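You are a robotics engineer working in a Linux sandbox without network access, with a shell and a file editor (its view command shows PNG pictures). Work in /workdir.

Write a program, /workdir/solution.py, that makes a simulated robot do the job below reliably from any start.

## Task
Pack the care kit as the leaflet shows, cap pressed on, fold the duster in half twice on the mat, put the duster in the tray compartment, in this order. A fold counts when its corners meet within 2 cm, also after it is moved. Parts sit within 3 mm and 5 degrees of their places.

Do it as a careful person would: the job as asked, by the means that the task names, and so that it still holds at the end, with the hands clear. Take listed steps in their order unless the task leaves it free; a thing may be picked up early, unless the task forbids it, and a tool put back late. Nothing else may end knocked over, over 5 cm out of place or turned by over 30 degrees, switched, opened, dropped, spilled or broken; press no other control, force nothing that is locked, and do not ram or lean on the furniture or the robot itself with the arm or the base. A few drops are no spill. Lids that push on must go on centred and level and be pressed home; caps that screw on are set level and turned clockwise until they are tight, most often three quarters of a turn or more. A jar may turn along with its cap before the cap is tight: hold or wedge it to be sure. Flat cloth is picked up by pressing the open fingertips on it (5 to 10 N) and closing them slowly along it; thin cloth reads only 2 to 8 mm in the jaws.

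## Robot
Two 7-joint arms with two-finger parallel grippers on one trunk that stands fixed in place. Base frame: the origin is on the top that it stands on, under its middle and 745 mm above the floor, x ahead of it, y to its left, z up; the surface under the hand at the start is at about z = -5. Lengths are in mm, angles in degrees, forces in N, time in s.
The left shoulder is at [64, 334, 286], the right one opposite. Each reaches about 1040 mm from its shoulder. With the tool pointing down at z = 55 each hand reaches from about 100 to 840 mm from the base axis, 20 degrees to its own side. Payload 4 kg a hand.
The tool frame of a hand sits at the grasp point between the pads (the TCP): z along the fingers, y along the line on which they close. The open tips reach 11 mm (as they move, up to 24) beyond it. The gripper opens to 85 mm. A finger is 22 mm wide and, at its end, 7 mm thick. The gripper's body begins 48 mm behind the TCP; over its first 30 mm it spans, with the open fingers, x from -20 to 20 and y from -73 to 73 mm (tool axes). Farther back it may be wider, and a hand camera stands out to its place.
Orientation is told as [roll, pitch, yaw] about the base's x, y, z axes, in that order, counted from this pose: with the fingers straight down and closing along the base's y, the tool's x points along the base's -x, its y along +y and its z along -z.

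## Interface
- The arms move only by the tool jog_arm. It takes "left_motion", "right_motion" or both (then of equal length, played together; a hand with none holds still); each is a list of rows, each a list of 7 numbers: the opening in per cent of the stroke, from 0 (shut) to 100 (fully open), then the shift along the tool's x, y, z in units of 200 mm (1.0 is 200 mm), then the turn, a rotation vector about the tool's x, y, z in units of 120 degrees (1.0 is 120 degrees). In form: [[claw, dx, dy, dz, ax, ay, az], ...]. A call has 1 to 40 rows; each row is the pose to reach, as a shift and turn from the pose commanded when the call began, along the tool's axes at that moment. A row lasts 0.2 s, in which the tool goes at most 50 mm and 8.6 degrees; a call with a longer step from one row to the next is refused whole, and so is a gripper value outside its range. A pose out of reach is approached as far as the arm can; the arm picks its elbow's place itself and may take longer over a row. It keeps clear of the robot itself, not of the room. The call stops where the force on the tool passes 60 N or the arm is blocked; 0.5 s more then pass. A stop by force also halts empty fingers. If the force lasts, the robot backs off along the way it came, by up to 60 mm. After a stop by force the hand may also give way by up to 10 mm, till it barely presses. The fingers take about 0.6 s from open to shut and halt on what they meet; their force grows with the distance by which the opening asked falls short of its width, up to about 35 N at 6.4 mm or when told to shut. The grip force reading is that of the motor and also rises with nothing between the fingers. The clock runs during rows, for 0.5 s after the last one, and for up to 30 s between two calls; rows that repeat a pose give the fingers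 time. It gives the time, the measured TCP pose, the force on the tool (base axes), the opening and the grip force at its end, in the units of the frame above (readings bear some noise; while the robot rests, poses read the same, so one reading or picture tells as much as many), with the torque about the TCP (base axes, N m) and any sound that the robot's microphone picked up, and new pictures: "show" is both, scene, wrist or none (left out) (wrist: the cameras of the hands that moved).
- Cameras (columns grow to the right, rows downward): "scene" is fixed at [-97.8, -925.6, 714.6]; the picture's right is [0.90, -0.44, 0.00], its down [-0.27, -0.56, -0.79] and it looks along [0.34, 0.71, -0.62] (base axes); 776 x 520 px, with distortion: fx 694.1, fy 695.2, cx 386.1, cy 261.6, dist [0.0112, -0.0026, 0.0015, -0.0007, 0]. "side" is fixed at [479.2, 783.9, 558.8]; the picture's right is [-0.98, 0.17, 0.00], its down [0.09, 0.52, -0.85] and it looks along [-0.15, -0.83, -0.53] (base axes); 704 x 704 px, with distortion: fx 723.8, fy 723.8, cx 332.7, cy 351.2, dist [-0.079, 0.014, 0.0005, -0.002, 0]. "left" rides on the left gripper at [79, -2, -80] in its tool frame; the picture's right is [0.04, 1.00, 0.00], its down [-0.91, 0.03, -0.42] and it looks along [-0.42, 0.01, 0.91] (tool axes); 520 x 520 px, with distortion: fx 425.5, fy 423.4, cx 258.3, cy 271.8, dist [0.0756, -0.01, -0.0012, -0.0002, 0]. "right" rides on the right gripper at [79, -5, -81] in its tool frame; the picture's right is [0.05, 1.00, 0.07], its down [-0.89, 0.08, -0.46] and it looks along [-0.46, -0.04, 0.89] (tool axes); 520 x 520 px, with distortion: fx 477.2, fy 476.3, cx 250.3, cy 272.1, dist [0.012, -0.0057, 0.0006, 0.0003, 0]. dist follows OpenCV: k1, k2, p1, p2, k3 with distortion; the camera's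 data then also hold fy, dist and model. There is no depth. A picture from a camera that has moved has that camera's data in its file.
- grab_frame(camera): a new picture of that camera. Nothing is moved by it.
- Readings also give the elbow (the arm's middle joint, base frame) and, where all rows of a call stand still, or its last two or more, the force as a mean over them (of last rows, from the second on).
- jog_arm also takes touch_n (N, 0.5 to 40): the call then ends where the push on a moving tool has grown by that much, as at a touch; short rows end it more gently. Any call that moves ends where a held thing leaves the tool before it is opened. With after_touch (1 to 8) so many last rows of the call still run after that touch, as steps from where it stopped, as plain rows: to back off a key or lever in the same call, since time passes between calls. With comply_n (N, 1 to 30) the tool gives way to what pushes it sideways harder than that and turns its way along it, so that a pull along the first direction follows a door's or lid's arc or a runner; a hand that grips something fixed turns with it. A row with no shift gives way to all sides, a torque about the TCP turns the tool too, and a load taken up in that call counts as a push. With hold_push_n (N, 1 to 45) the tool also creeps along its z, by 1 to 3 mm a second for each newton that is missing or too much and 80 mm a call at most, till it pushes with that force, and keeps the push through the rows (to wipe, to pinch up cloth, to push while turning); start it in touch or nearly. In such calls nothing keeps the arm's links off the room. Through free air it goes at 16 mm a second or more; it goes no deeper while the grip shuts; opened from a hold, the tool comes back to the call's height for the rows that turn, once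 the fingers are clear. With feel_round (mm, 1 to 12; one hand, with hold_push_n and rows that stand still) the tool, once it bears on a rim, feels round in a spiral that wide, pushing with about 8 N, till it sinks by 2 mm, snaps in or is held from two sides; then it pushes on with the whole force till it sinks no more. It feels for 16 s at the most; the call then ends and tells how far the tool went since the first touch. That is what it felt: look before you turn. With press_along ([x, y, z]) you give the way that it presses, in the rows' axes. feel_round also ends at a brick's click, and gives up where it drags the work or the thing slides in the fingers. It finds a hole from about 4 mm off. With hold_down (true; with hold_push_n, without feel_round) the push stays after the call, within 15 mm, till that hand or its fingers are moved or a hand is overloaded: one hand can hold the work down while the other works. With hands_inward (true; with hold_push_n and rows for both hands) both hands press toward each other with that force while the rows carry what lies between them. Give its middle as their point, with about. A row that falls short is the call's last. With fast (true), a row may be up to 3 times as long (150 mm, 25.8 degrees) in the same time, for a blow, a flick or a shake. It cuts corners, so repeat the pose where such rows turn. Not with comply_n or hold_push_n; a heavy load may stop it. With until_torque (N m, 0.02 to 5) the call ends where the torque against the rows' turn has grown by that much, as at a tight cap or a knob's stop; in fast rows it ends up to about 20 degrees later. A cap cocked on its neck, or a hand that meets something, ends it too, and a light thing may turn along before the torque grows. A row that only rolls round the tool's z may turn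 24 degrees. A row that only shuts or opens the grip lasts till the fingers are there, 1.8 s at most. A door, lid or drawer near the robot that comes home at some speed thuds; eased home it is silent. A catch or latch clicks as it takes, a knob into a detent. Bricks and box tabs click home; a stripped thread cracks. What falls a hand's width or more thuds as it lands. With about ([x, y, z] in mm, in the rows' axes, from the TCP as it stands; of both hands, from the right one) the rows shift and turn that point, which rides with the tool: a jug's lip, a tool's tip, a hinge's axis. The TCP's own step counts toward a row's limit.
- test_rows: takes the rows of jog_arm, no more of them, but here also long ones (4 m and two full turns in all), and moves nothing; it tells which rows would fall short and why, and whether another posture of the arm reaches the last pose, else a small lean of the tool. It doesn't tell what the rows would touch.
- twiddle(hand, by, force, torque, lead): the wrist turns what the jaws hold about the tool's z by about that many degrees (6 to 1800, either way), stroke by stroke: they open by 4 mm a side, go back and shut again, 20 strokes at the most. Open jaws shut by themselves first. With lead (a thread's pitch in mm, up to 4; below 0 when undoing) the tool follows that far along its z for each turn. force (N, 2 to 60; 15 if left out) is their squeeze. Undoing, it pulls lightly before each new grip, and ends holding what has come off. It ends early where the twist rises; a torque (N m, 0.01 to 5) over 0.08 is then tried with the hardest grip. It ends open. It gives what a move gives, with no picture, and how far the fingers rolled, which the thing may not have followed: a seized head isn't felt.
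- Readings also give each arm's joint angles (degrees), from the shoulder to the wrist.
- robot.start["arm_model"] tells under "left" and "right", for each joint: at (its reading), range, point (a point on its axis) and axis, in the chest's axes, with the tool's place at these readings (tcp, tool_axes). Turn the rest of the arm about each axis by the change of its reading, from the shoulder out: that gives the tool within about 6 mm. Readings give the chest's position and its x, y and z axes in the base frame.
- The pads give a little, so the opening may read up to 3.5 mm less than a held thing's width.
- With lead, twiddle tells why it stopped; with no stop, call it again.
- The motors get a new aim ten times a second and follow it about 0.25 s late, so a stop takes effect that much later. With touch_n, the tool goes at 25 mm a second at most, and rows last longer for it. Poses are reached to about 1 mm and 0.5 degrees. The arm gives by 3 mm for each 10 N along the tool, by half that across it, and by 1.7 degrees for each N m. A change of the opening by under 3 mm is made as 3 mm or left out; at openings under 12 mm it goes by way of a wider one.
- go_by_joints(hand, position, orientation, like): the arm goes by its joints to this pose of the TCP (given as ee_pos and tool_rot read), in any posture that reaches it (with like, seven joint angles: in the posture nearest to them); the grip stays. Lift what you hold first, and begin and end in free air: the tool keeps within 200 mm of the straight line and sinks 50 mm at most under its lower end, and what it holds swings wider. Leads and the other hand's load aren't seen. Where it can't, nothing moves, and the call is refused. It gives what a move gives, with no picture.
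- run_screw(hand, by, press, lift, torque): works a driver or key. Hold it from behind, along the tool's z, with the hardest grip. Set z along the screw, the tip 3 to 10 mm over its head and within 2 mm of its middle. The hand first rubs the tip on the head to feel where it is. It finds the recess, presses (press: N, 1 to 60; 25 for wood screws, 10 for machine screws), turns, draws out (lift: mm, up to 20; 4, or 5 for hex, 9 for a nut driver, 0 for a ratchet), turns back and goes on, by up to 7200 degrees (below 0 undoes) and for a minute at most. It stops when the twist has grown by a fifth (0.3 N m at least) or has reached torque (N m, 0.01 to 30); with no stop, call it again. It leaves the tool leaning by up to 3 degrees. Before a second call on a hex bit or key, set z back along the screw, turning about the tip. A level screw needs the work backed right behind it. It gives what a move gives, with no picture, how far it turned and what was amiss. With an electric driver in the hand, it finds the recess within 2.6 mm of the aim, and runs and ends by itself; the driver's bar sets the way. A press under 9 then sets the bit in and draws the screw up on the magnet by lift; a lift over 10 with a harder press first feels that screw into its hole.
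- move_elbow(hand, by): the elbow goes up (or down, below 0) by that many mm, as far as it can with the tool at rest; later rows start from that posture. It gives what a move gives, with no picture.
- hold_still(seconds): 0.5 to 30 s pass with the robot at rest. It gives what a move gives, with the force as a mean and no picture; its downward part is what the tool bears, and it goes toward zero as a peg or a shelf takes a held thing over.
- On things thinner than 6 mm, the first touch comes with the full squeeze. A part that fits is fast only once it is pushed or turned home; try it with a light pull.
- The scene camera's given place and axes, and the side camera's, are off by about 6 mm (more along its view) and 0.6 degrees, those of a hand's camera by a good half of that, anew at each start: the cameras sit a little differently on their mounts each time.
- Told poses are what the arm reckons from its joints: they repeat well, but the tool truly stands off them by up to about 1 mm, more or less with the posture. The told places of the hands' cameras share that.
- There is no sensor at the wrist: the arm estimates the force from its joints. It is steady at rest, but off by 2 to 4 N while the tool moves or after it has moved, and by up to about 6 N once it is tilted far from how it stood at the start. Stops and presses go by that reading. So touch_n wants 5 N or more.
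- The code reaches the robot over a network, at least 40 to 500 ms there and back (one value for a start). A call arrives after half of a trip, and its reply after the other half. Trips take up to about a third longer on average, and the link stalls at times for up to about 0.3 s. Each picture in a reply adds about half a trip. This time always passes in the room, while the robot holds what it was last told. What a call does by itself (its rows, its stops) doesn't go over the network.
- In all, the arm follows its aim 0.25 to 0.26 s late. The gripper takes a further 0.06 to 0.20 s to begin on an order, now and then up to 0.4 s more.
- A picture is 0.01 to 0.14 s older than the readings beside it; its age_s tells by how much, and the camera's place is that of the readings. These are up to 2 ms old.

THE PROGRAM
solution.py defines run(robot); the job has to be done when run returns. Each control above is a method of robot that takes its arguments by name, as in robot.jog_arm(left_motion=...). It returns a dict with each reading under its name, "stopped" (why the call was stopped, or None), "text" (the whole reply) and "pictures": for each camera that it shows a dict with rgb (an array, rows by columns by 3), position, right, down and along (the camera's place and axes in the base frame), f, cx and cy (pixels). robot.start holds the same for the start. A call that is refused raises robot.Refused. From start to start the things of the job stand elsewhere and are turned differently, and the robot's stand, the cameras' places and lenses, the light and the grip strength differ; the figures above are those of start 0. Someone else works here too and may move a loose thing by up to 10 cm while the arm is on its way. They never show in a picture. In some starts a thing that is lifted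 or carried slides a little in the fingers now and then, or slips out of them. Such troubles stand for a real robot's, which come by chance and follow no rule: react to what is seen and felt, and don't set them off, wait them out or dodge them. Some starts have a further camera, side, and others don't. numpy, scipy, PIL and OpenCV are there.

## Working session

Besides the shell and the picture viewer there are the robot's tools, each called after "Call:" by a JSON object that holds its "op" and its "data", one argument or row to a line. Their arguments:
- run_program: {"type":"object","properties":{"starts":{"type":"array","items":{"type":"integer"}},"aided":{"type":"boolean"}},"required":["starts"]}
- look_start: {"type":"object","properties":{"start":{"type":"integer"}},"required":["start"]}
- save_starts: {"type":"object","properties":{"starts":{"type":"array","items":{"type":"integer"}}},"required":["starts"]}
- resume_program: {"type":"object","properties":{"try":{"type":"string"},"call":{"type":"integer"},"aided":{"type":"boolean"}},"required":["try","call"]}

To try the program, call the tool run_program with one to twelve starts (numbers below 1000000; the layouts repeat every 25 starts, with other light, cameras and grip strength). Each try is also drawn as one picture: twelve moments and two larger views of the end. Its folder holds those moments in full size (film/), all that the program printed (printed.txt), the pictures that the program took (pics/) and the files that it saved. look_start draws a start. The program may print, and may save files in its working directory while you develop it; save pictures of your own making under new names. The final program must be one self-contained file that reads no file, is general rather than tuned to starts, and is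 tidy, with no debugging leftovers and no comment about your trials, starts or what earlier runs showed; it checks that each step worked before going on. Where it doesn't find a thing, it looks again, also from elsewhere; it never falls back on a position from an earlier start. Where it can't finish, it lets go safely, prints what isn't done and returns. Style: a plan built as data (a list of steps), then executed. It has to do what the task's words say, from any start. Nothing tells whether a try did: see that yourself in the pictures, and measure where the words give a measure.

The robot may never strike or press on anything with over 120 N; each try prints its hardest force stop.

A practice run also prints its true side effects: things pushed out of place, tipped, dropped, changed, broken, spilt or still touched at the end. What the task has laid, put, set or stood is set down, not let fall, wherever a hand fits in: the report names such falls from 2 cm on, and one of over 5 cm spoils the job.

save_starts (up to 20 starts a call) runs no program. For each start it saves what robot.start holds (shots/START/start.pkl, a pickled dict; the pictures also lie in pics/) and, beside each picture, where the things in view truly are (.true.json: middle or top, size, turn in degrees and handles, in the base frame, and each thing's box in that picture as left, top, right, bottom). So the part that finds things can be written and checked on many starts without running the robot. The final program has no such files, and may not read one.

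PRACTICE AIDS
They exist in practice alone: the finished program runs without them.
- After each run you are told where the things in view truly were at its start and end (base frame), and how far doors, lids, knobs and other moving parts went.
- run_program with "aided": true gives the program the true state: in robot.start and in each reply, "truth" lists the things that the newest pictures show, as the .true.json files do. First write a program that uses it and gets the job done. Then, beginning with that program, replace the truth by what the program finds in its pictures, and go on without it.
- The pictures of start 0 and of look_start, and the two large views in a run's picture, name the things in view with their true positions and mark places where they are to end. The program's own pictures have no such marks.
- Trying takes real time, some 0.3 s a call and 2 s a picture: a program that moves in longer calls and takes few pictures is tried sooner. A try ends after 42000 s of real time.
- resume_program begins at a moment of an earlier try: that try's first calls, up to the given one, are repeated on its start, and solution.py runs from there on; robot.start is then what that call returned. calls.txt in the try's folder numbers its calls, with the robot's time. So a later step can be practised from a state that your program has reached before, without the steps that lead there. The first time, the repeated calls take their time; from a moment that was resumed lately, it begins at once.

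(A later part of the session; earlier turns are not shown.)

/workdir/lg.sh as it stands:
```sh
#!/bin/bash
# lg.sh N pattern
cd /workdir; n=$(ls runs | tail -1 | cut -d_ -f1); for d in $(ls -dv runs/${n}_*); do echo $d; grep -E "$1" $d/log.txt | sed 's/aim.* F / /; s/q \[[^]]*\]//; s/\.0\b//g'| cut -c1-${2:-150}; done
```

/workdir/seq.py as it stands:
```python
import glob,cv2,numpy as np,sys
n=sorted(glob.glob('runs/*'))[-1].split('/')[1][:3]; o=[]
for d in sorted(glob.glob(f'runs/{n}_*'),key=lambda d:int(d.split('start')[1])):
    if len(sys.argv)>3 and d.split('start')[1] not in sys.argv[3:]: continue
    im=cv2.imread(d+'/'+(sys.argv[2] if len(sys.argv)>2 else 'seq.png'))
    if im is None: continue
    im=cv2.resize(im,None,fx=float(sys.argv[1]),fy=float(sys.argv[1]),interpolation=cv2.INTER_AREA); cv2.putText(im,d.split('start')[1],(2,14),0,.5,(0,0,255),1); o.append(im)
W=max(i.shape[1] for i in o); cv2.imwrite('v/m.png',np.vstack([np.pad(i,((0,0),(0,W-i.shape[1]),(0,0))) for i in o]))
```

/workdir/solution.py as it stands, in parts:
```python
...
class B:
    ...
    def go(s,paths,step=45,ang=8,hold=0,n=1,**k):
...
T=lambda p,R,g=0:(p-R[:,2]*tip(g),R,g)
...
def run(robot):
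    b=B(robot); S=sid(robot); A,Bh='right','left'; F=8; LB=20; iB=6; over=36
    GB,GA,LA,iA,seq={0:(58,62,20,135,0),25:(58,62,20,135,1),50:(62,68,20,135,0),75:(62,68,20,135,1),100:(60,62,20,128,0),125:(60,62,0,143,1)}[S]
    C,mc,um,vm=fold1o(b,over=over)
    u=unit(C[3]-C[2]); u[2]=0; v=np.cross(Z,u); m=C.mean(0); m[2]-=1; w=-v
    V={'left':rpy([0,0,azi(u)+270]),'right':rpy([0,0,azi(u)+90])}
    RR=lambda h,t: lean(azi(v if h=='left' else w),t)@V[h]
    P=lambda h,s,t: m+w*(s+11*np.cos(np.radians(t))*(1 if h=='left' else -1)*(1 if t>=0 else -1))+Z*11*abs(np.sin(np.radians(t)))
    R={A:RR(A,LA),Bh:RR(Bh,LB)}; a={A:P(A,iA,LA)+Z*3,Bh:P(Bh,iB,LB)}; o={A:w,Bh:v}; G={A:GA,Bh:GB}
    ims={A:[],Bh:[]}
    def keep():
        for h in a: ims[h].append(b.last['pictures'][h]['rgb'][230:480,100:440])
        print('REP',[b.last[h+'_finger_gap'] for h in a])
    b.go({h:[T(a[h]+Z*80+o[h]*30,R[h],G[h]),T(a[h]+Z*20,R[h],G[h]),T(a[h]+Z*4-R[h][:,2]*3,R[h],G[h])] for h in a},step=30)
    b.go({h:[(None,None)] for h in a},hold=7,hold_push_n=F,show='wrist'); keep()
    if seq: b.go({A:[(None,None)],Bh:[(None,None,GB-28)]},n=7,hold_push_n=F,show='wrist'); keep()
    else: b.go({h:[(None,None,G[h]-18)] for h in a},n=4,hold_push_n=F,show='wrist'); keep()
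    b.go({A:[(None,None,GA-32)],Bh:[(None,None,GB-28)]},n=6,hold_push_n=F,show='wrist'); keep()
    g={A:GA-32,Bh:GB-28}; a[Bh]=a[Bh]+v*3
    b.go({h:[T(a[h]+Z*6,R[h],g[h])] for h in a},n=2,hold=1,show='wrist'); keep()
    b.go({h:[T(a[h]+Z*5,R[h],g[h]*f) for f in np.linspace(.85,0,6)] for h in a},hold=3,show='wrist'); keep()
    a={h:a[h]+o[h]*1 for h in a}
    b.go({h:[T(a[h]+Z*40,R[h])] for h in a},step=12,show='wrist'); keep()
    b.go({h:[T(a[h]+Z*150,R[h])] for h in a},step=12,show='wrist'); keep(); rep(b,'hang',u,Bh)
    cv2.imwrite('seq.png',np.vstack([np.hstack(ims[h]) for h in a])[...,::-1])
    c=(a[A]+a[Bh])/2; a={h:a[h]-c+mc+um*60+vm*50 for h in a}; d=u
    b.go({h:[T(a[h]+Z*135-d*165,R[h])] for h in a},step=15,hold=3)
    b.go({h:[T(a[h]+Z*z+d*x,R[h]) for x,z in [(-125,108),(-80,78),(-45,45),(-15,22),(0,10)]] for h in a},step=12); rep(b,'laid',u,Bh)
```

Call:
{"op": "run_program", "data": {
  "starts": [0,25,50,75,100,125],
  "aided": true
}}

```text
start 0: the program ran to its end; ended at 80 s after 24 calls; force stops 0; side effects: ck duster is still touched; picture: runs/025_start0/film.png
truly, at the start (base frame, mm): small wax tin middle [188.0, -312.0, 9.0], turned 12.0 degrees; cork block middle [263.0, -353.0, 12.0], turned -151.0 degrees; oil bottle middle [489.0, -401.0, 37.0], turned 14.0 degrees; wax brush middle [296.0, -426.0, 44.0], turned -85.0 degrees; beech wax stick middle [396.0, -418.0, 29.0], turned -85.0 degrees; walnut wax stick middle [446.0, -413.0, 29.0], turned -85.0 degrees; white wax stick middle [346.0, -422.0, 29.0], turned -85.0 degrees; bottle cap middle [341.0, -558.0, 4.0], turned 50.0 degrees; duster middle [384.0, 146.0, 0.0], its own corners [[222.0, 251.0, -1.0], [274.0, -15.0, -1.0], [547.0, 39.0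, -1.0], [495.0, 305.0, -1.0]], 99% lying open; mat top [373.0, 133.0, -2.0], turned -85.0 degrees; tray compartment top [469.0, -162.0, 1.0], turned -82.0 degrees; wooden tray middle [400.0, -171.0, 10.0], turned -82.0 degrees; leaflet middle [680.0, -34.0, 128.0], turned -85.0 degrees
truly, at the end (base frame, mm): small wax tin middle [188.0, -312.0, 9.0], turned 12.0 degrees; cork block middle [263.0, -353.0, 12.0], turned -151.0 degrees; oil bottle middle [489.0, -401.0, 37.0], turned 14.0 degrees; wax brush middle [296.0, -426.0, 44.0], turned -85.0 degrees; beech wax stick middle [396.0, -418.0, 29.0], turned -85.0 degrees; walnut wax stick middle [446.0, -413.0, 29.0], turned -85.0 degrees; white wax stick middle [346.0, -422.0, 29.0], turned -85.0 degrees; bottle cap middle [341.0, -558.0, 4.0], turned 50.0 degrees; duster middle [375.0, 193.0, 3.0], its own corners [[317.0, 270.0, -1.0], [305.0, 237.0, 2.0], [305.0, 238.0, 1.0], [313.0, 267.0, -1.0]], 26% lying open; mat top [373.0, 133.0, -2.0], turned -85.0 degrees; tray compartment top [469.0, -162.0, 1.0], turned -82.0 degrees; leaflet middle [680.0, -34.0, 128.0], turned -85.0 degrees; wooden tray middle [400.0, -171.0, 10.0], turned -82.0 degrees

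start 25: the program ran to its end; ended at 80 s after 24 calls; force stops 0; side effects: ck duster is still touched; picture: runs/025_start25/film.png
truly, at the start (base frame, mm): small wax tin middle [188.0, -312.0, 9.0], turned 12.0 degrees; cork block middle [263.0, -353.0, 12.0], turned -151.0 degrees; oil bottle middle [489.0, -401.0, 37.0], turned 14.0 degrees; wax brush middle [296.0, -426.0, 44.0], turned -85.0 degrees; beech wax stick middle [396.0, -418.0, 29.0], turned -85.0 degrees; walnut wax stick middle [446.0, -413.0, 29.0], turned -85.0 degrees; white wax stick middle [346.0, -422.0, 29.0], turned -85.0 degrees; bottle cap middle [341.0, -558.0, 4.0], turned 50.0 degrees; duster middle [384.0, 146.0, 0.0], its own corners [[222.0, 251.0, -1.0], [274.0, -15.0, -1.0], [547.0, 39.0, -1.0], [495.0, 305.0, -1.0]], 99% lying open; mat top [373.0, 133.0, -2.0], turned -85.0 degrees; tray compartment top [469.0, -162.0, 1.0], turned -82.0 degrees; leaflet middle [680.0, -34.0, 128.0], turned -85.0 degrees; wooden tray middle [400.0, -171.0, 10.0], turned -82.0 degrees
truly, at the end (base frame, mm): small wax tin middle [188.0, -312.0, 9.0], turned 12.0 degrees; cork block middle [263.0, -353.0, 12.0], turned -151.0 degrees; oil bottle middle [489.0, -401.0, 37.0], turned 14.0 degrees; wax brush middle [296.0, -426.0, 44.0], turned -85.0 degrees; beech wax stick middle [396.0, -418.0, 29.0], turned -85.0 degrees; walnut wax stick middle [446.0, -413.0, 29.0], turned -85.0 degrees; white wax stick middle [346.0, -422.0, 29.0], turned -85.0 degrees; bottle cap middle [341.0, -558.0, 4.0], turned 50.0 degrees; duster middle [371.0, 191.0, 4.0], its own corners [[303.0, 266.0, -1.0], [304.0, 232.0, 2.0], [300.0, 230.0, 1.0], [302.0, 262.0, 0.0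]], 26% lying open; mat top [373.0, 133.0, -2.0], turned -85.0 degrees; tray compartment top [469.0, -162.0, 1.0], turned -82.0 degrees; leaflet middle [680.0, -34.0, 128.0], turned -85.0 degrees; wooden tray middle [400.0, -171.0, 10.0], turned -82.0 degrees

start 50: the program ran to its end; ended at 78 s after 24 calls; force stops 0; side effects: ck duster is still touched; picture: runs/025_start50/film.png
truly, at the start (base frame, mm): small wax tin middle [188.0, -312.0, 9.0], turned 12.0 degrees; cork block middle [263.0, -353.0, 12.0], turned -151.0 degrees; oil bottle middle [489.0, -401.0, 37.0], turned 14.0 degrees; wax brush middle [296.0, -426.0, 44.0], turned -85.0 degrees; beech wax stick middle [396.0, -418.0, 29.0], turned -85.0 degrees; walnut wax stick middle [446.0, -413.0, 29.0], turned -85.0 degrees; white wax stick middle [346.0, -422.0, 29.0], turned -85.0 degrees; bottle cap middle [341.0, -558.0, 4.0], turned 50.0 degrees; duster middle [384.0, 146.0, 0.0], its own corners [[222.0, 251.0, -1.0], [274.0, -15.0, -1.0], [547.0, 39.0, -1.0], [495.0, 305.0, -1.0]], 99% lying open; mat top [373.0, 133.0, -2.0], turned -85.0 degrees; tray compartment top [469.0, -162.0, 1.0], turned -82.0 degrees; leaflet middle [680.0, -34.0, 128.0], turned -85.0 degrees; wooden tray middle [400.0, -171.0, 10.0], turned -82.0 degrees
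truly, at the end (base frame, mm): small wax tin middle [188.0, -312.0, 9.0], turned 12.0 degrees; cork block middle [263.0, -353.0, 12.0], turned -151.0 degrees; oil bottle middle [489.0, -401.0, 37.0], turned 14.0 degrees; wax brush middle [296.0, -426.0, 44.0], turned -85.0 degrees; beech wax stick middle [396.0, -418.0, 29.0], turned -85.0 degrees; walnut wax stick middle [446.0, -413.0, 29.0], turned -85.0 degrees; white wax stick middle [346.0, -422.0, 29.0], turned -85.0 degrees; bottle cap middle [341.0, -558.0, 4.0], turned 50.0 degrees; duster middle [361.0, 263.0, 10.0], its own corners [[332.0, 260.0, 17.0], [331.0, 279.0, 21.0], [237.0, 349.0, -4.0], [445.0, 339.0, -2.0]], 30% lying open; mat top [373.0, 133.0, -2.0], turned -85.0 degrees; tray compartment top [469.0, -162.0, 1.0], turned -82.0 degrees; leaflet middle [680.0, -34.0, 128.0], turned -85.0 degrees; wooden tray middle [400.0, -171.0, 10.0], turned -82.0 degrees

start 75: the program ran to its end; ended at 67 s after 24 calls; force stops 0; side effects: ck duster is still touched; picture: runs/025_start75/film.png
truly, at the start (base frame, mm): small wax tin middle [188.0, -312.0, 9.0], turned 12.0 degrees; cork block middle [263.0, -353.0, 12.0], turned -151.0 degrees; oil bottle middle [489.0, -401.0, 37.0], turned 14.0 degrees; wax brush middle [296.0, -426.0, 44.0], turned -85.0 degrees; beech wax stick middle [396.0, -418.0, 29.0], turned -85.0 degrees; walnut wax stick middle [446.0, -413.0, 29.0], turned -85.0 degrees; white wax stick middle [346.0, -422.0, 29.0], turned -85.0 degrees; bottle cap middle [341.0, -558.0, 4.0], turned 50.0 degrees; duster middle [384.0, 146.0, 0.0], its own corners [[222.0, 251.0, -1.0], [274.0, -15.0, -1.0], [547.0, 39.0, -1.0], [495.0, 305.0,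 -1.0]], 99% lying open; mat top [373.0, 133.0, -2.0], turned -85.0 degrees; tray compartment top [469.0, -161.0, 1.0], turned -82.0 degrees; leaflet middle [680.0, -34.0, 128.0], turned -85.0 degrees; wooden tray middle [400.0, -171.0, 10.0], turned -82.0 degrees
truly, at the end (base frame, mm): small wax tin middle [188.0, -312.0, 9.0], turned 12.0 degrees; cork block middle [263.0, -353.0, 12.0], turned -151.0 degrees; oil bottle middle [489.0, -401.0, 37.0], turned 14.0 degrees; wax brush middle [296.0, -426.0, 44.0], turned -85.0 degrees; beech wax stick middle [396.0, -418.0, 29.0], turned -85.0 degrees; walnut wax stick middle [446.0, -413.0, 29.0], turned -85.0 degrees; white wax stick middle [346.0, -422.0, 29.0], turned -85.0 degrees; bottle cap middle [341.0, -558.0, 4.0], turned 50.0 degrees; duster middle [373.0, 190.0, 4.0], its own corners [[307.0, 261.0, -1.0], [304.0, 233.0, 2.0], [298.0, 230.0, 2.0], [301.0, 256.0, -1.0]], 25% lying open; mat top [373.0, 133.0, -2.0], turned -85.0 degrees; tray compartment top [469.0, -161.0, 1.0], turned -82.0 degrees; leaflet middle [680.0, -34.0, 128.0], turned -85.0 degrees; wooden tray middle [400.0, -171.0, 10.0], turned -82.0 degrees

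start 100: the program ran to its end; ended at 83 s after 24 calls; force stops 0; side effects: ck duster is still touched; picture: runs/025_start100/film.png
truly, at the start (base frame, mm): small wax tin middle [188.0, -312.0, 9.0], turned 12.0 degrees; cork block middle [263.0, -353.0, 12.0], turned -151.0 degrees; oil bottle middle [489.0, -401.0, 37.0], turned 14.0 degrees; wax brush middle [296.0, -426.0, 44.0], turned -85.0 degrees; beech wax stick middle [396.0, -418.0, 29.0], turned -85.0 degrees; walnut wax stick middle [446.0, -413.0, 29.0], turned -85.0 degrees; white wax stick middle [346.0, -422.0, 29.0], turned -85.0 degrees; bottle cap middle [341.0, -558.0, 4.0], turned 50.0 degrees; duster middle [384.0, 146.0, 0.0], its own corners [[222.0, 251.0, -1.0], [274.0, -15.0, -1.0], [547.0, 39.0, -1.0], [495.0, 305.0, -1.0]], 99% lying open; mat top [373.0, 133.0, -2.0], turned -85.0 degrees; tray compartment top [469.0, -161.0, 1.0], turned -82.0 degrees; wooden tray middle [400.0, -171.0, 10.0], turned -82.0 degrees; leaflet middle [680.0, -34.0, 128.0], turned -85.0 degrees
truly, at the end (base frame, mm): small wax tin middle [188.0, -312.0, 9.0], turned 12.0 degrees; cork block middle [263.0, -353.0, 12.0], turned -151.0 degrees; oil bottle middle [489.0, -401.0, 37.0], turned 14.0 degrees; wax brush middle [296.0, -426.0, 44.0], turned -85.0 degrees; beech wax stick middle [396.0, -418.0, 29.0], turned -85.0 degrees; walnut wax stick middle [446.0, -413.0, 29.0], turned -85.0 degrees; white wax stick middle [346.0, -422.0, 29.0], turned -85.0 degrees; bottle cap middle [341.0, -558.0, 4.0], turned 50.0 degrees; duster middle [375.0, 185.0, 4.0], its own corners [[317.0, 264.0, -1.0], [315.0, 233.0, 2.0], [303.0, 225.0, 2.0], [305.0, 254.0, -1.0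]], 25% lying open; mat top [373.0, 133.0, -2.0], turned -85.0 degrees; tray compartment top [469.0, -161.0, 1.0], turned -82.0 degrees; leaflet middle [680.0, -34.0, 128.0], turned -85.0 degrees; wooden tray middle [400.0, -171.0, 10.0], turned -82.0 degrees

start 125: the program ran to its end; ended at 83 s after 24 calls; force stops 0; side effects: ck duster is still touched; picture: runs/025_start125/film.png
truly, at the start (base frame, mm): small wax tin middle [188.0, -312.0, 9.0], turned 12.0 degrees; cork block middle [263.0, -353.0, 12.0], turned -151.0 degrees; oil bottle middle [489.0, -401.0, 37.0], turned 14.0 degrees; wax brush middle [296.0, -426.0, 44.0], turned -85.0 degrees; beech wax stick middle [396.0, -418.0, 29.0], turned -85.0 degrees; walnut wax stick middle [446.0, -413.0, 29.0], turned -85.0 degrees; white wax stick middle [346.0, -422.0, 29.0], turned -85.0 degrees; bottle cap middle [341.0, -558.0, 4.0], turned 50.0 degrees; duster middle [384.0, 146.0, 0.0], its own corners [[222.0, 251.0, -1.0], [274.0, -15.0, -1.0], [547.0, 39.0, -1.0], [495.0, 305.0, -1.0]], 99% lying open; mat top [373.0, 133.0, -2.0], turned -85.0 degrees; tray compartment top [469.0, -161.0, 1.0], turned -82.0 degrees; wooden tray middle [400.0, -171.0, 10.0], turned -82.0 degrees; leaflet middle [680.0, -34.0, 128.0], turned -85.0 degrees
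truly, at the end (base frame, mm): small wax tin middle [188.0, -312.0, 9.0], turned 12.0 degrees; cork block middle [263.0, -353.0, 12.0], turned -151.0 degrees; oil bottle middle [489.0, -401.0, 37.0], turned 14.0 degrees; wax brush middle [296.0, -426.0, 44.0], turned -85.0 degrees; beech wax stick middle [396.0, -418.0, 29.0], turned -85.0 degrees; walnut wax stick middle [446.0, -413.0, 29.0], turned -85.0 degrees; white wax stick middle [346.0, -422.0, 29.0], turned -85.0 degrees; bottle cap middle [341.0, -558.0, 4.0], turned 50.0 degrees; duster middle [376.0, 196.0, 6.0], its own corners [[320.0, 261.0, -1.0], [319.0, 261.0, 1.0], [300.0, 254.0, 1.0], [301.0, 250.0, -1.0]], 23% lying open; mat top [373.0, 133.0, -2.0], turned -85.0 degrees; tray compartment top [469.0, -161.0, 1.0], turned -82.0 degrees; leaflet middle [680.0, -34.0, 128.0], turned -85.0 degrees; wooden tray middle [400.0, -171.0, 10.0], turned -82.0 degrees
```

```bash
cd /workdir && ./lg.sh 'REP|reach|Error' 150 | grep -v fold1 | sed 's/REP //; s/, /,/g' | tr '\n' ' ' | sed 's/runs/\nruns/g'; python3 seq.py .56
```

```text
runs/025_start0 [62.8,58.4] [43.6,39.2] [29.6,30] [28.8,29.6] [4,2.4] [3.2,2.4] [3.2,2.4] hang spread 46 [[24,10,3],[-15,-14,-1],[-14,-14,-7],[4,18,4]] top 163 0.09 laid spread 35 [[8,16,-1],[-6,-16,2],[-6,-15,1],[4,14,-1]] top 21 0.26 
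runs/025_start25 [62.4,58.3] [62.4,30] [30.5,30] [29.5,29.5] [1.7,6.5] [1.7,3.1] [1.7,3.1] hang spread 34 [[5,16,3],[-5,-11,4],[2,-17,-6],[-2,12,0]] top 163 0.08 laid spread 36 [[2,18,-2],[0,-16,2],[-4,-17,0],[1,14,0]] top 23 0.26 
runs/025_start50 [68.8,62.9] [48.8,43.3] [47.7,42.5] [34.8,34] [0,3.3] [0,2.2] [0,2.2] hang spread 251 [[-4,14,24],[-9,-8,17],[-119,-11,-20],[132,5,-20]] top 167 0.29 laid spread 208 [[-8,-46,9],[-8,-27,13],[-95,50,-12],[111,23,-10]] top 41 0.3 
runs/025_start75 [68.4,62.4] [68.4,33.5] [36.4,33.5] [35.2,33.2] [2,2.8] [2,2.8] [2,2.8] hang spread 31 [[4,14,3],[-3,-11,4],[-3,-15,-5],[2,12,-1]] top 166 0.08 laid spread 32 [[6,16,-2],[1,-12,2],[-6,-15,2],[-1,11,-2]] top 27 0.25 
runs/025_start100 [62.7,61.2] [44.4,42.3] [30.8,31.6] [29.6,31.3] [2.4,6.5] [2.4,2.7] [2.4,2.7] hang spread 47 [[12,20,8],[-11,-8,10],[-6,-20,-10],[5,8,-8]] top 168 0.07 laid spread 42 [[9,19,-2],[4,-11,2],[-8,-18,2],[-5,10,-2]] top 28 0.25 
runs/025_start125 [62.9,60.5] [62.9,31.9] [30.7,31.9] [30,31.7] [6.5,2.9] [1.7,2.9] [1.7,2.9] hang spread 39 [[18,4,6],[-20,0,14],[-1,1,-9],[3,-5,-10]] top 174 0.09 laid spread 22 [[10,4,-1],[9,4,1],[-10,-2,1],[-10,-6,-1]] top 32 0.23 
```

View /workdir/v/m.png

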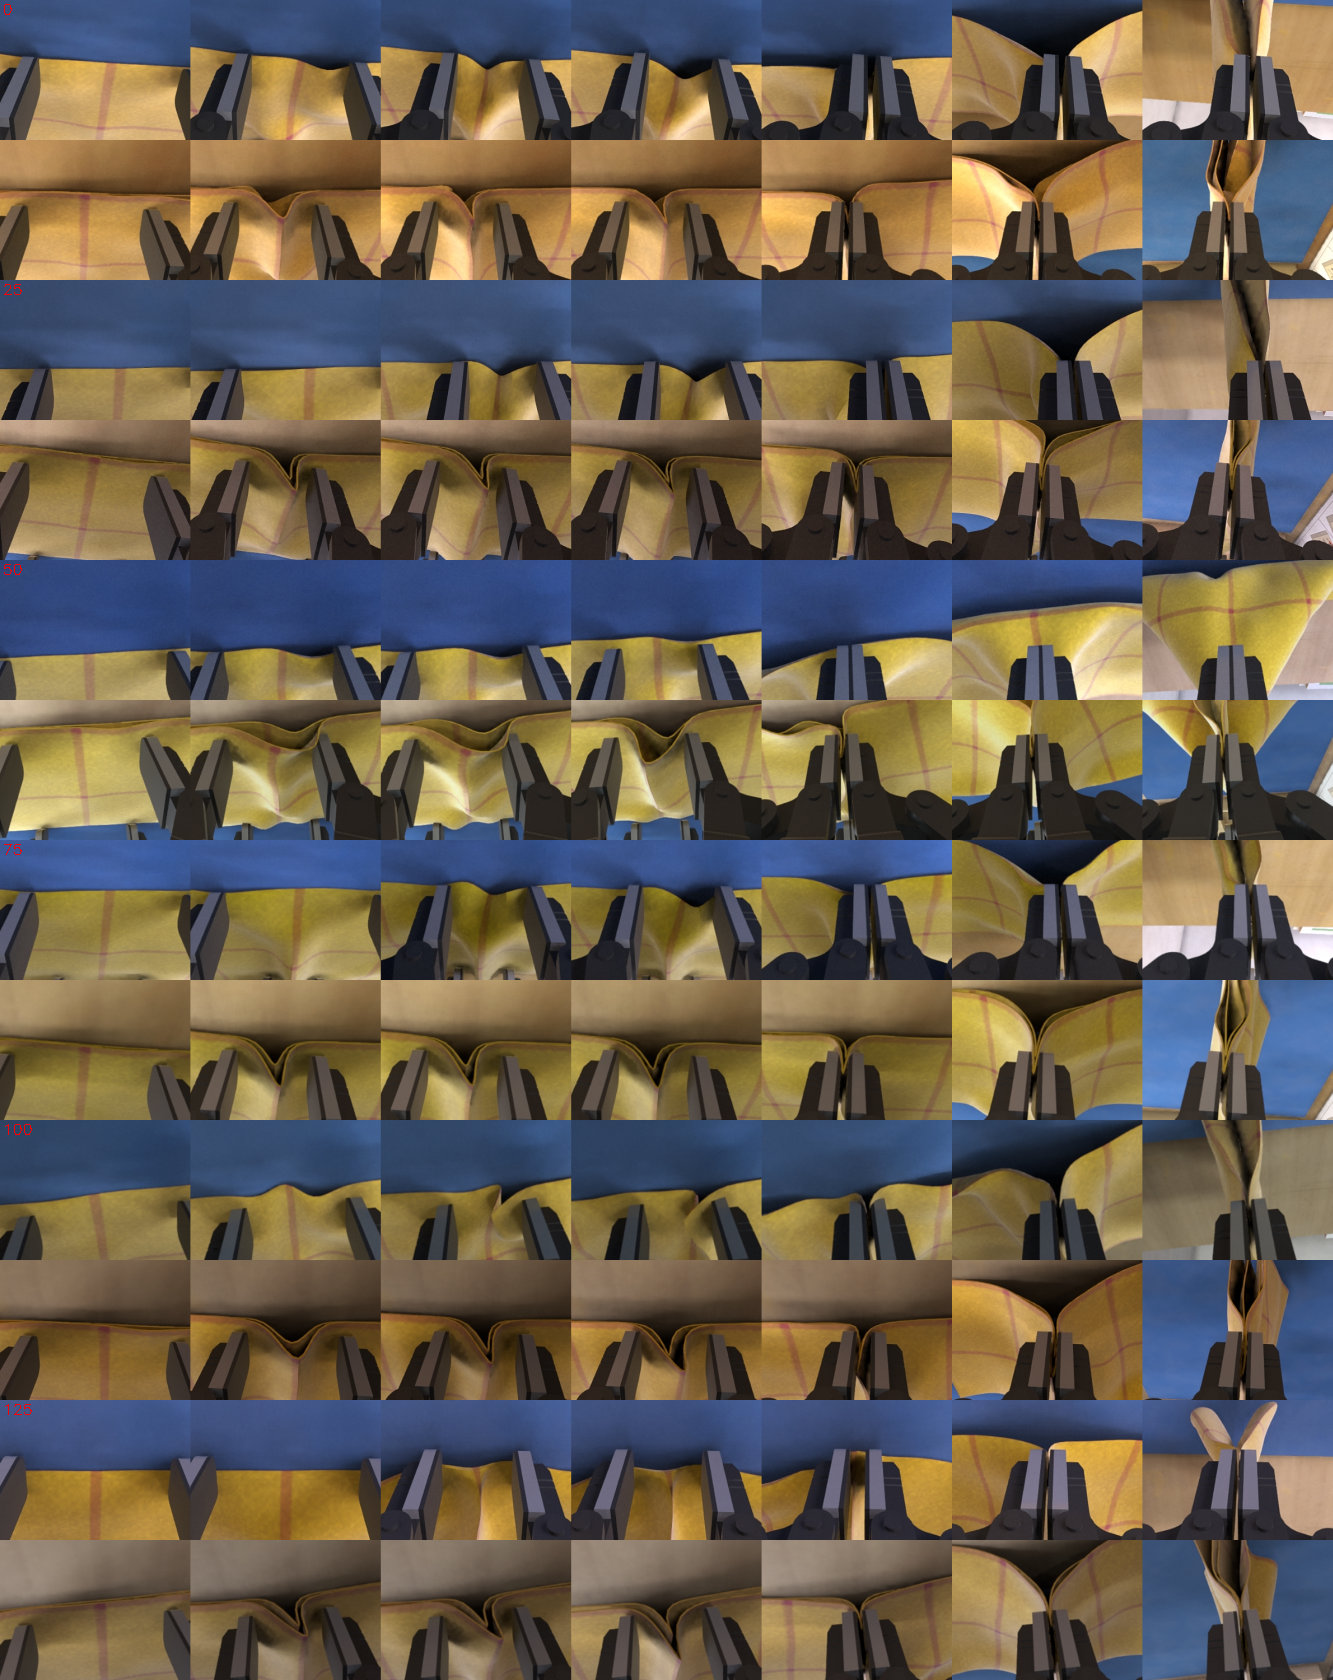

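```bash
cd /workdir && grep -h "left the tool" runs/025_start50/log.txt | cut -c1-20,150-260 | head -3; python3 - <<'EOF'
s=open('solution.py').read()
i=s.index('    GB,GA,LA,iA,seq=');j=s.index('\n',i)
s=s[:i]+"    GB=60; GA,gA,LA,iA,sh={0:(55,22,20,135,4),25:(55,12,20,135,0),50:(55,24,0,143,3),75:(58,26,0,143,3),100:(55,24,7,139,3),125:(52,20,0,141,3),150:(55,22,20,131,0),175:(55,24,0,148,8)}[S]"+s[j:]
i=s.index('    if seq:');j=s.index("    b.go({h:[T(a[h]+Z*6,R[h],g[h])]")
s=s[:i]+"""    for g in ({A:GA,Bh:GB-18},{A:gA,Bh:GB-28}):
        for i in range(4):
            if not b.go({h:[(None,None,g[h])] for h in a},n=7 if i==0 else 3,hold_push_n=F,show='wrist')['stopped']: break
            for h in a: b.claw[h]=b.last[h+'_finger_gap']/.85
        keep()
    a[Bh]=a[Bh]+v*3; a[A]=a[A]+v*sh
"""+s[j:]
open('solution.py','w').write(s)
EOF
```

```text
#16 t42.1 r aim [379stopped in row 1 (left hand): the held thing left the tool; the commanded pose is now the ']
#16 t42.1 l aim [367opped in row 1 (left hand): the held thing left the tool; the commanded pose is now the ']
```

Call:
{"op": "run_program", "data": {
  "starts": [0,25,50,75,100,125,150,175],
  "aided": true
}}

```text
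start 0: the program ran to its end; ended at 84 s after 24 calls; force stops 0; side effects: ck duster is still touched; picture: runs/026_start0/film.png
truly, at the start (base frame, mm): small wax tin middle [188.0, -312.0, 9.0], turned 12.0 degrees; cork block middle [263.0, -353.0, 12.0], turned -151.0 degrees; oil bottle middle [489.0, -401.0, 37.0], turned 14.0 degrees; wax brush middle [296.0, -426.0, 44.0], turned -85.0 degrees; beech wax stick middle [396.0, -418.0, 29.0], turned -85.0 degrees; walnut wax stick middle [446.0, -413.0, 29.0], turned -85.0 degrees; white wax stick middle [346.0, -422.0, 29.0], turned -85.0 degrees; bottle cap middle [341.0, -558.0, 4.0], turned 50.0 degrees; duster middle [384.0, 146.0, 0.0], its own corners [[222.0, 251.0, -1.0], [274.0, -15.0, -1.0], [547.0, 39.0, -1.0], [495.0, 305.0, -1.0]], 99% lying open; mat top [373.0, 133.0, -2.0], turned -85.0 degrees; tray compartment top [469.0, -162.0, 1.0], turned -82.0 degrees; wooden tray middle [400.0, -171.0, 10.0], turned -82.0 degrees; leaflet middle [680.0, -34.0, 128.0], turned -85.0 degrees
truly, at the end (base frame, mm): small wax tin middle [188.0, -312.0, 9.0], turned 12.0 degrees; cork block middle [263.0, -353.0, 12.0], turned -151.0 degrees; oil bottle middle [489.0, -401.0, 37.0], turned 14.0 degrees; wax brush middle [296.0, -426.0, 44.0], turned -85.0 degrees; beech wax stick middle [396.0, -418.0, 29.0], turned -85.0 degrees; walnut wax stick middle [446.0, -413.0, 29.0], turned -85.0 degrees; white wax stick middle [346.0, -422.0, 29.0], turned -85.0 degrees; bottle cap middle [341.0, -558.0, 4.0], turned 50.0 degrees; duster middle [375.0, 194.0, 4.0], its own corners [[317.0, 257.0, -1.0], [321.0, 265.0, 2.0], [304.0, 258.0, 1.0], [305.0, 247.0, -1.0]],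 24% lying open; mat top [373.0, 133.0, -2.0], turned -85.0 degrees; tray compartment top [469.0, -162.0, 1.0], turned -82.0 degrees; leaflet middle [680.0, -34.0, 128.0], turned -85.0 degrees; wooden tray middle [400.0, -171.0, 10.0], turned -82.0 degrees

start 25: the program ran to its end; ended at 86 s after 24 calls; force stops 0; side effects: ck duster is still touched; picture: runs/026_start25/film.png
truly, at the start (base frame, mm): small wax tin middle [188.0, -312.0, 9.0], turned 12.0 degrees; cork block middle [263.0, -353.0, 12.0], turned -151.0 degrees; oil bottle middle [489.0, -401.0, 37.0], turned 14.0 degrees; wax brush middle [296.0, -426.0, 44.0], turned -85.0 degrees; beech wax stick middle [396.0, -418.0, 29.0], turned -85.0 degrees; walnut wax stick middle [446.0, -413.0, 29.0], turned -85.0 degrees; white wax stick middle [346.0, -422.0, 29.0], turned -85.0 degrees; bottle cap middle [341.0, -558.0, 4.0], turned 50.0 degrees; duster middle [384.0, 146.0, 0.0], its own corners [[222.0, 251.0, -1.0], [274.0, -15.0, -1.0], [547.0, 39.0, -1.0], [495.0, 305.0, -1.0]], 99% lying open; mat top [373.0, 133.0, -2.0], turned -85.0 degrees; tray compartment top [469.0, -162.0, 1.0], turned -82.0 degrees; leaflet middle [680.0, -34.0, 128.0], turned -85.0 degrees; wooden tray middle [400.0, -171.0, 10.0], turned -82.0 degrees
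truly, at the end (base frame, mm): small wax tin middle [188.0, -312.0, 9.0], turned 12.0 degrees; cork block middle [263.0, -353.0, 12.0], turned -151.0 degrees; oil bottle middle [489.0, -401.0, 37.0], turned 14.0 degrees; wax brush middle [296.0, -426.0, 44.0], turned -85.0 degrees; beech wax stick middle [396.0, -418.0, 29.0], turned -85.0 degrees; walnut wax stick middle [446.0, -413.0, 29.0], turned -85.0 degrees; white wax stick middle [346.0, -422.0, 29.0], turned -85.0 degrees; bottle cap middle [341.0, -558.0, 4.0], turned 50.0 degrees; duster middle [374.0, 186.0, 3.0], its own corners [[305.0, 241.0, -1.0], [303.0, 243.0, 2.0], [300.0, 243.0, 0.0], [301.0, 238.0, -1.0]], 24% lying open; mat top [373.0, 133.0, -2.0], turned -85.0 degrees; tray compartment top [469.0, -162.0, 1.0], turned -82.0 degrees; leaflet middle [680.0, -34.0, 128.0], turned -85.0 degrees; wooden tray middle [400.0, -171.0, 10.0], turned -82.0 degrees

start 50: the program ran to its end; ended at 83 s after 25 calls; force stops 0; side effects: ck duster is still touched; picture: runs/026_start50/film.png
truly, at the start (base frame, mm): small wax tin middle [188.0, -312.0, 9.0], turned 12.0 degrees; cork block middle [263.0, -353.0, 12.0], turned -151.0 degrees; oil bottle middle [489.0, -401.0, 37.0], turned 14.0 degrees; wax brush middle [296.0, -426.0, 44.0], turned -85.0 degrees; beech wax stick middle [396.0, -418.0, 29.0], turned -85.0 degrees; walnut wax stick middle [446.0, -413.0, 29.0], turned -85.0 degrees; white wax stick middle [346.0, -422.0, 29.0], turned -85.0 degrees; bottle cap middle [341.0, -558.0, 4.0], turned 50.0 degrees; duster middle [384.0, 146.0, 0.0], its own corners [[222.0, 251.0, -1.0], [274.0, -15.0, -1.0], [547.0, 39.0, -1.0], [495.0, 305.0, -1.0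]], 99% lying open; mat top [373.0, 133.0, -2.0], turned -85.0 degrees; tray compartment top [469.0, -162.0, 1.0], turned -82.0 degrees; leaflet middle [680.0, -34.0, 128.0], turned -85.0 degrees; wooden tray middle [400.0, -171.0, 10.0], turned -82.0 degrees
truly, at the end (base frame, mm): small wax tin middle [188.0, -312.0, 9.0], turned 12.0 degrees; cork block middle [263.0, -353.0, 12.0], turned -151.0 degrees; oil bottle middle [489.0, -401.0, 37.0], turned 14.0 degrees; wax brush middle [296.0, -426.0, 44.0], turned -85.0 degrees; beech wax stick middle [396.0, -418.0, 29.0], turned -85.0 degrees; walnut wax stick middle [446.0, -413.0, 29.0], turned -85.0 degrees; white wax stick middle [346.0, -422.0, 29.0], turned -85.0 degrees; bottle cap middle [341.0, -558.0, 4.0], turned 50.0 degrees; duster middle [371.0, 180.0, 12.0], its own corners [[320.0, 245.0, -1.0], [318.0, 261.0, -1.0], [274.0, 214.0, -1.0], [412.0, 170.0, -1.0]], 24% lying open; mat top [373.0, 133.0, -2.0], turned -85.0 degrees; tray compartment top [469.0, -162.0, 1.0], turned -82.0 degrees; leaflet middle [680.0, -34.0, 128.0], turned -85.0 degrees; wooden tray middle [400.0, -171.0, 10.0], turned -82.0 degrees

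start 75: the program ran to its end; ended at 70 s after 24 calls; force stops 0; side effects: ck duster is still touched; picture: runs/026_start75/film.png
truly, at the start (base frame, mm): small wax tin middle [188.0, -312.0, 9.0], turned 12.0 degrees; cork block middle [263.0, -353.0, 12.0], turned -151.0 degrees; oil bottle middle [489.0, -401.0, 37.0], turned 14.0 degrees; wax brush middle [296.0, -426.0, 44.0], turned -85.0 degrees; beech wax stick middle [396.0, -418.0, 29.0], turned -85.0 degrees; walnut wax stick middle [446.0, -413.0, 29.0], turned -85.0 degrees; white wax stick middle [346.0, -422.0, 29.0], turned -85.0 degrees; bottle cap middle [341.0, -558.0, 4.0], turned 50.0 degrees; duster middle [384.0, 146.0, 0.0], its own corners [[222.0, 251.0, -1.0], [274.0, -15.0, -1.0], [547.0, 39.0, -1.0], [495.0, 305.0, -1.0]], 99% lying open; mat top [373.0, 133.0, -2.0], turned -85.0 degrees; tray compartment top [469.0, -161.0, 1.0], turned -82.0 degrees; leaflet middle [680.0, -34.0, 128.0], turned -85.0 degrees; wooden tray middle [400.0, -171.0, 10.0], turned -82.0 degrees
truly, at the end (base frame, mm): small wax tin middle [188.0, -312.0, 9.0], turned 12.0 degrees; cork block middle [263.0, -353.0, 12.0], turned -151.0 degrees; oil bottle middle [489.0, -401.0, 37.0], turned 14.0 degrees; wax brush middle [296.0, -426.0, 44.0], turned -85.0 degrees; beech wax stick middle [396.0, -418.0, 29.0], turned -85.0 degrees; walnut wax stick middle [446.0, -413.0, 29.0], turned -85.0 degrees; white wax stick middle [346.0, -422.0, 29.0], turned -85.0 degrees; bottle cap middle [341.0, -558.0, 4.0], turned 50.0 degrees; duster middle [380.0, 193.0, 4.0], its own corners [[318.0, 251.0, -1.0], [317.0, 260.0, 0.0], [299.0, 247.0, 1.0], [307.0, 236.0, 0.0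]], 24% lying open; mat top [373.0, 133.0, -2.0], turned -85.0 degrees; tray compartment top [469.0, -161.0, 1.0], turned -82.0 degrees; leaflet middle [680.0, -34.0, 128.0], turned -85.0 degrees; wooden tray middle [400.0, -171.0, 10.0], turned -82.0 degrees

start 100: the program ran to its end; ended at 71 s after 24 calls; force stops 0; side effects: ck duster is still touched; picture: runs/026_start100/film.png
truly, at the start (base frame, mm): small wax tin middle [188.0, -312.0, 9.0], turned 12.0 degrees; cork block middle [263.0, -353.0, 12.0], turned -151.0 degrees; oil bottle middle [489.0, -401.0, 37.0], turned 14.0 degrees; wax brush middle [296.0, -426.0, 44.0], turned -85.0 degrees; beech wax stick middle [396.0, -418.0, 29.0], turned -85.0 degrees; walnut wax stick middle [446.0, -413.0, 29.0], turned -85.0 degrees; white wax stick middle [346.0, -422.0, 29.0], turned -85.0 degrees; bottle cap middle [341.0, -558.0, 4.0], turned 50.0 degrees; duster middle [384.0, 146.0, 0.0], its own corners [[222.0, 251.0, -1.0], [274.0, -15.0, -1.0], [547.0, 39.0, -1.0], [495.0, 305.0, -1.0]], 99% lying open; mat top [373.0, 133.0, -2.0], turned -85.0 degrees; tray compartment top [469.0, -161.0, 1.0], turned -82.0 degrees; wooden tray middle [400.0, -171.0, 10.0], turned -82.0 degrees; leaflet middle [680.0, -34.0, 128.0], turned -85.0 degrees
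truly, at the end (base frame, mm): small wax tin middle [188.0, -312.0, 9.0], turned 12.0 degrees; cork block middle [263.0, -353.0, 12.0], turned -151.0 degrees; oil bottle middle [489.0, -401.0, 37.0], turned 14.0 degrees; wax brush middle [296.0, -426.0, 44.0], turned -85.0 degrees; beech wax stick middle [396.0, -418.0, 29.0], turned -85.0 degrees; walnut wax stick middle [446.0, -413.0, 29.0], turned -85.0 degrees; white wax stick middle [346.0, -422.0, 29.0], turned -85.0 degrees; bottle cap middle [341.0, -558.0, 4.0], turned 50.0 degrees; duster middle [357.0, 258.0, 11.0], its own corners [[323.0, 249.0, 21.0], [337.0, 296.0, 6.0], [251.0, 357.0, -4.0], [427.0, 330.0, 9.0]], 29% lying open; mat top [373.0, 133.0, -2.0], turned -85.0 degrees; tray compartment top [469.0, -161.0, 1.0], turned -82.0 degrees; leaflet middle [680.0, -34.0, 128.0], turned -85.0 degrees; wooden tray middle [400.0, -171.0, 10.0], turned -82.0 degrees

start 125: the program ran to its end; ended at 78 s after 24 calls; force stops 0; side effects: ck duster is still touched; picture: runs/026_start125/film.png
truly, at the start (base frame, mm): small wax tin middle [188.0, -312.0, 9.0], turned 12.0 degrees; cork block middle [263.0, -353.0, 12.0], turned -151.0 degrees; oil bottle middle [489.0, -401.0, 37.0], turned 14.0 degrees; wax brush middle [296.0, -426.0, 44.0], turned -85.0 degrees; beech wax stick middle [396.0, -418.0, 29.0], turned -85.0 degrees; walnut wax stick middle [446.0, -413.0, 29.0], turned -85.0 degrees; white wax stick middle [346.0, -422.0, 29.0], turned -85.0 degrees; bottle cap middle [341.0, -558.0, 4.0], turned 50.0 degrees; duster middle [384.0, 146.0, 0.0], its own corners [[222.0, 251.0, -1.0], [274.0, -15.0, -1.0], [547.0, 39.0, -1.0], [495.0, 305.0,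 -1.0]], 99% lying open; mat top [373.0, 133.0, -2.0], turned -85.0 degrees; tray compartment top [469.0, -161.0, 1.0], turned -82.0 degrees; wooden tray middle [400.0, -171.0, 10.0], turned -82.0 degrees; leaflet middle [680.0, -34.0, 128.0], turned -85.0 degrees
truly, at the end (base frame, mm): small wax tin middle [188.0, -312.0, 9.0], turned 12.0 degrees; cork block middle [263.0, -353.0, 12.0], turned -151.0 degrees; oil bottle middle [489.0, -401.0, 37.0], turned 14.0 degrees; wax brush middle [296.0, -426.0, 44.0], turned -85.0 degrees; beech wax stick middle [396.0, -418.0, 29.0], turned -85.0 degrees; walnut wax stick middle [446.0, -413.0, 29.0], turned -85.0 degrees; white wax stick middle [346.0, -422.0, 29.0], turned -85.0 degrees; bottle cap middle [341.0, -558.0, 4.0], turned 50.0 degrees; duster middle [365.0, 177.0, 7.0], its own corners [[301.0, 241.0, 0.0], [318.0, 257.0, -1.0], [281.0, 203.0, -1.0], [332.0, 197.0, -1.0]], 27% lying open; mat top [373.0, 133.0, -2.0], turned -85.0 degrees; tray compartment top [469.0, -161.0, 1.0], turned -82.0 degrees; leaflet middle [680.0, -34.0, 128.0], turned -85.0 degrees; wooden tray middle [400.0, -171.0, 10.0], turned -82.0 degrees

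start 150: the program ran to its end; ended at 84 s after 24 calls; force stops 0; side effects: ck duster is still touched; picture: runs/026_start150/film.png
truly, at the start (base frame, mm): small wax tin middle [188.0, -312.0, 9.0], turned 12.0 degrees; cork block middle [263.0, -353.0, 12.0], turned -151.0 degrees; oil bottle middle [489.0, -401.0, 37.0], turned 14.0 degrees; wax brush middle [296.0, -426.0, 44.0], turned -85.0 degrees; beech wax stick middle [396.0, -418.0, 29.0], turned -85.0 degrees; walnut wax stick middle [446.0, -413.0, 29.0], turned -85.0 degrees; white wax stick middle [346.0, -422.0, 29.0], turned -85.0 degrees; bottle cap middle [341.0, -558.0, 4.0], turned 50.0 degrees; duster middle [384.0, 146.0, 0.0], its own corners [[222.0, 251.0, -1.0], [274.0, -15.0, -1.0], [547.0, 39.0, -1.0], [495.0, 305.0, -1.0]], 99% lying open; mat top [373.0, 133.0, -2.0], turned -85.0 degrees; tray compartment top [469.0, -161.0, 1.0], turned -82.0 degrees; leaflet middle [680.0, -34.0, 128.0], turned -85.0 degrees; wooden tray middle [400.0, -171.0, 10.0], turned -82.0 degrees
truly, at the end (base frame, mm): small wax tin middle [188.0, -312.0, 9.0], turned 12.0 degrees; cork block middle [263.0, -353.0, 12.0], turned -151.0 degrees; oil bottle middle [489.0, -401.0, 37.0], turned 14.0 degrees; wax brush middle [296.0, -426.0, 44.0], turned -85.0 degrees; beech wax stick middle [396.0, -418.0, 29.0], turned -85.0 degrees; walnut wax stick middle [446.0, -413.0, 29.0], turned -85.0 degrees; white wax stick middle [346.0, -422.0, 29.0], turned -85.0 degrees; bottle cap middle [341.0, -558.0, 4.0], turned 50.0 degrees; duster middle [373.0, 187.0, 3.0], its own corners [[316.0, 255.0, -1.0], [318.0, 253.0, 1.0], [300.0, 242.0, 0.0], [300.0, 247.0, -1.0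]], 24% lying open; mat top [373.0, 133.0, -2.0], turned -85.0 degrees; tray compartment top [469.0, -161.0, 1.0], turned -82.0 degrees; leaflet middle [680.0, -34.0, 128.0], turned -85.0 degrees; wooden tray middle [400.0, -171.0, 10.0], turned -82.0 degrees

start 175: the program ran to its end; ended at 85 s after 24 calls; force stops 0; side effects: ck duster is still touched; picture: runs/026_start175/film.png
truly, at the start (base frame, mm): small wax tin middle [188.0, -312.0, 9.0], turned 12.0 degrees; cork block middle [263.0, -353.0, 12.0], turned -151.0 degrees; oil bottle middle [489.0, -401.0, 37.0], turned 14.0 degrees; wax brush middle [296.0, -426.0, 44.0], turned -85.0 degrees; beech wax stick middle [396.0, -418.0, 29.0], turned -85.0 degrees; walnut wax stick middle [446.0, -413.0, 29.0], turned -85.0 degrees; white wax stick middle [346.0, -422.0, 29.0], turned -85.0 degrees; bottle cap middle [341.0, -558.0, 4.0], turned 50.0 degrees; duster middle [384.0, 146.0, 0.0], its own corners [[222.0, 251.0, -1.0], [274.0, -15.0, -1.0], [547.0, 39.0, -1.0], [495.0, 305.0, -1.0]], 99% lying open; mat top [373.0, 133.0, -2.0], turned -85.0 degrees; tray compartment top [469.0, -161.0, 1.0], turned -82.0 degrees; leaflet middle [680.0, -34.0, 128.0], turned -85.0 degrees; wooden tray middle [400.0, -171.0, 10.0], turned -82.0 degrees
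truly, at the end (base frame, mm): small wax tin middle [188.0, -312.0, 9.0], turned 12.0 degrees; cork block middle [263.0, -353.0, 12.0], turned -151.0 degrees; oil bottle middle [489.0, -401.0, 37.0], turned 14.0 degrees; wax brush middle [296.0, -426.0, 44.0], turned -85.0 degrees; beech wax stick middle [396.0, -418.0, 29.0], turned -85.0 degrees; walnut wax stick middle [446.0, -413.0, 29.0], turned -85.0 degrees; white wax stick middle [346.0, -422.0, 29.0], turned -85.0 degrees; bottle cap middle [341.0, -558.0, 4.0], turned 50.0 degrees; duster middle [371.0, 169.0, 10.0], its own corners [[317.0, 269.0, -1.0], [313.0, 244.0, -1.0], [290.0, 195.0, -1.0], [374.0, 172.0, -1.0]], 27% lying open; mat top [373.0, 133.0, -2.0], turned -85.0 degrees; tray compartment top [469.0, -161.0, 1.0], turned -82.0 degrees; leaflet middle [680.0, -34.0, 128.0], turned -85.0 degrees; wooden tray middle [400.0, -171.0, 10.0], turned -82.0 degrees
```

```bash
cd /workdir && ./lg.sh 'REP|reach|Error' 150 | grep -v fold1 | sed 's/REP //; s/, /,/g' | tr '\n' ' ' | sed 's/runs/\nruns/g' | cut -d' ' -f1,6-; python3 - <<'EOF'
import cv2,numpy as np,glob
o=[]
for s in (0,25,50,75,100,125,150,175):
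    im=cv2.imread(glob.glob(f'runs/026_start{s}/seq.png')[0])
    r=np.hstack([im[:220,340*i+30:340*i+320] for i in (0,2,3,4,5,6)]+[im[250:470,340*i:340*i+290] for i in (3,6)]).copy(); cv2.putText(r,str(s),(2,24),0,.9,(0,0,255),2); o.append(r)
cv2.imwrite('v/m.png',cv2.resize(np.vstack(o),None,fx=.62,fy=.62,interpolation=cv2.INTER_AREA))
EOF
```

```text
runs/026_start0 [1.6,5.2] [1.6,3.6] [1.6,3.6] hang spread 19 [[4,6,8],[-5,0,6],[-4,-2,-7],[5,-4,-7]] top 167 0.09 laid spread 24 [[5,0,-1],[10,7,2],[-8,2,1],[-8,-9,-1]] top 26 0.24 
runs/026_start25 [1.7,3.1] [1.7,2.9] [1.7,2.9] hang spread 21 [[10,-1,1],[-10,2,5],[-8,2,-3],[9,-3,-3]] top 165 0.09 laid spread 6 [[3,0,-1],[1,2,2],[-2,2,0],[-2,-3,-1]] top 25 0.24 
runs/026_start50 [1.1,1.9] [1.1,1.9] [1.1,1.9] hang spread 179 [[1,22,18],[-18,42,24],[-81,-35,-21],[98,-29,-21]] top 167 0.19 laid spread 145 [[-9,23,0],[-10,39,0],[-57,-4,0],[77,-58,0]] top 42 0.24 
runs/026_start75 [7.6,2.8] [2,2.8] [2,2.8] hang spread 46 [[8,3,8],[-23,10,13],[3,-2,-11],[12,-10,-9]] top 168 0.1 laid spread 26 [[8,2,-1],[8,11,0],[-11,-1,1],[-4,-12,0]] top 28 0.23 
runs/026_start100 [0,6.8] [0,2] [0,2] hang spread 250 [[-3,-13,18],[5,18,23],[-126,-3,-20],[124,-2,-20]] top 165 0.29 laid spread 179 [[-17,-58,13],[1,-12,-2],[-79,57,-12],[94,13,1]] top 40 0.29 
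runs/026_start125 [7.2,11.3] [1.9,11.3] [1.9,11.3] hang spread 92 [[3,21,8],[-6,36,25],[-41,-27,-16],[43,-31,-16]] top 161 0.13 laid spread 65 [[-5,17,1],[13,31,0],[-29,-19,0],[21,-30,0]] top 42 0.27 
runs/026_start150 [1.6,2.9] [1.6,2.9] [1.6,2.9] hang spread 29 [[1,9,8],[-6,4,13],[2,-10,-11],[3,-4,-9]] top 168 0.1 laid spread 21 [[8,5,-1],[10,3,1],[-9,-7,0],[-9,-2,-1]] top 27 0.24 
runs/026_start175 [1.7,2] [1.7,2] [1.7,2] hang spread 141 [[5,55,23],[2,33,14],[-74,-52,-18],[66,-36,-18]] top 165 0.18 laid spread 113 [[-2,49,0],[-8,25,0],[-36,-22,0],[46,-52,0]] top 41 0.27 
```

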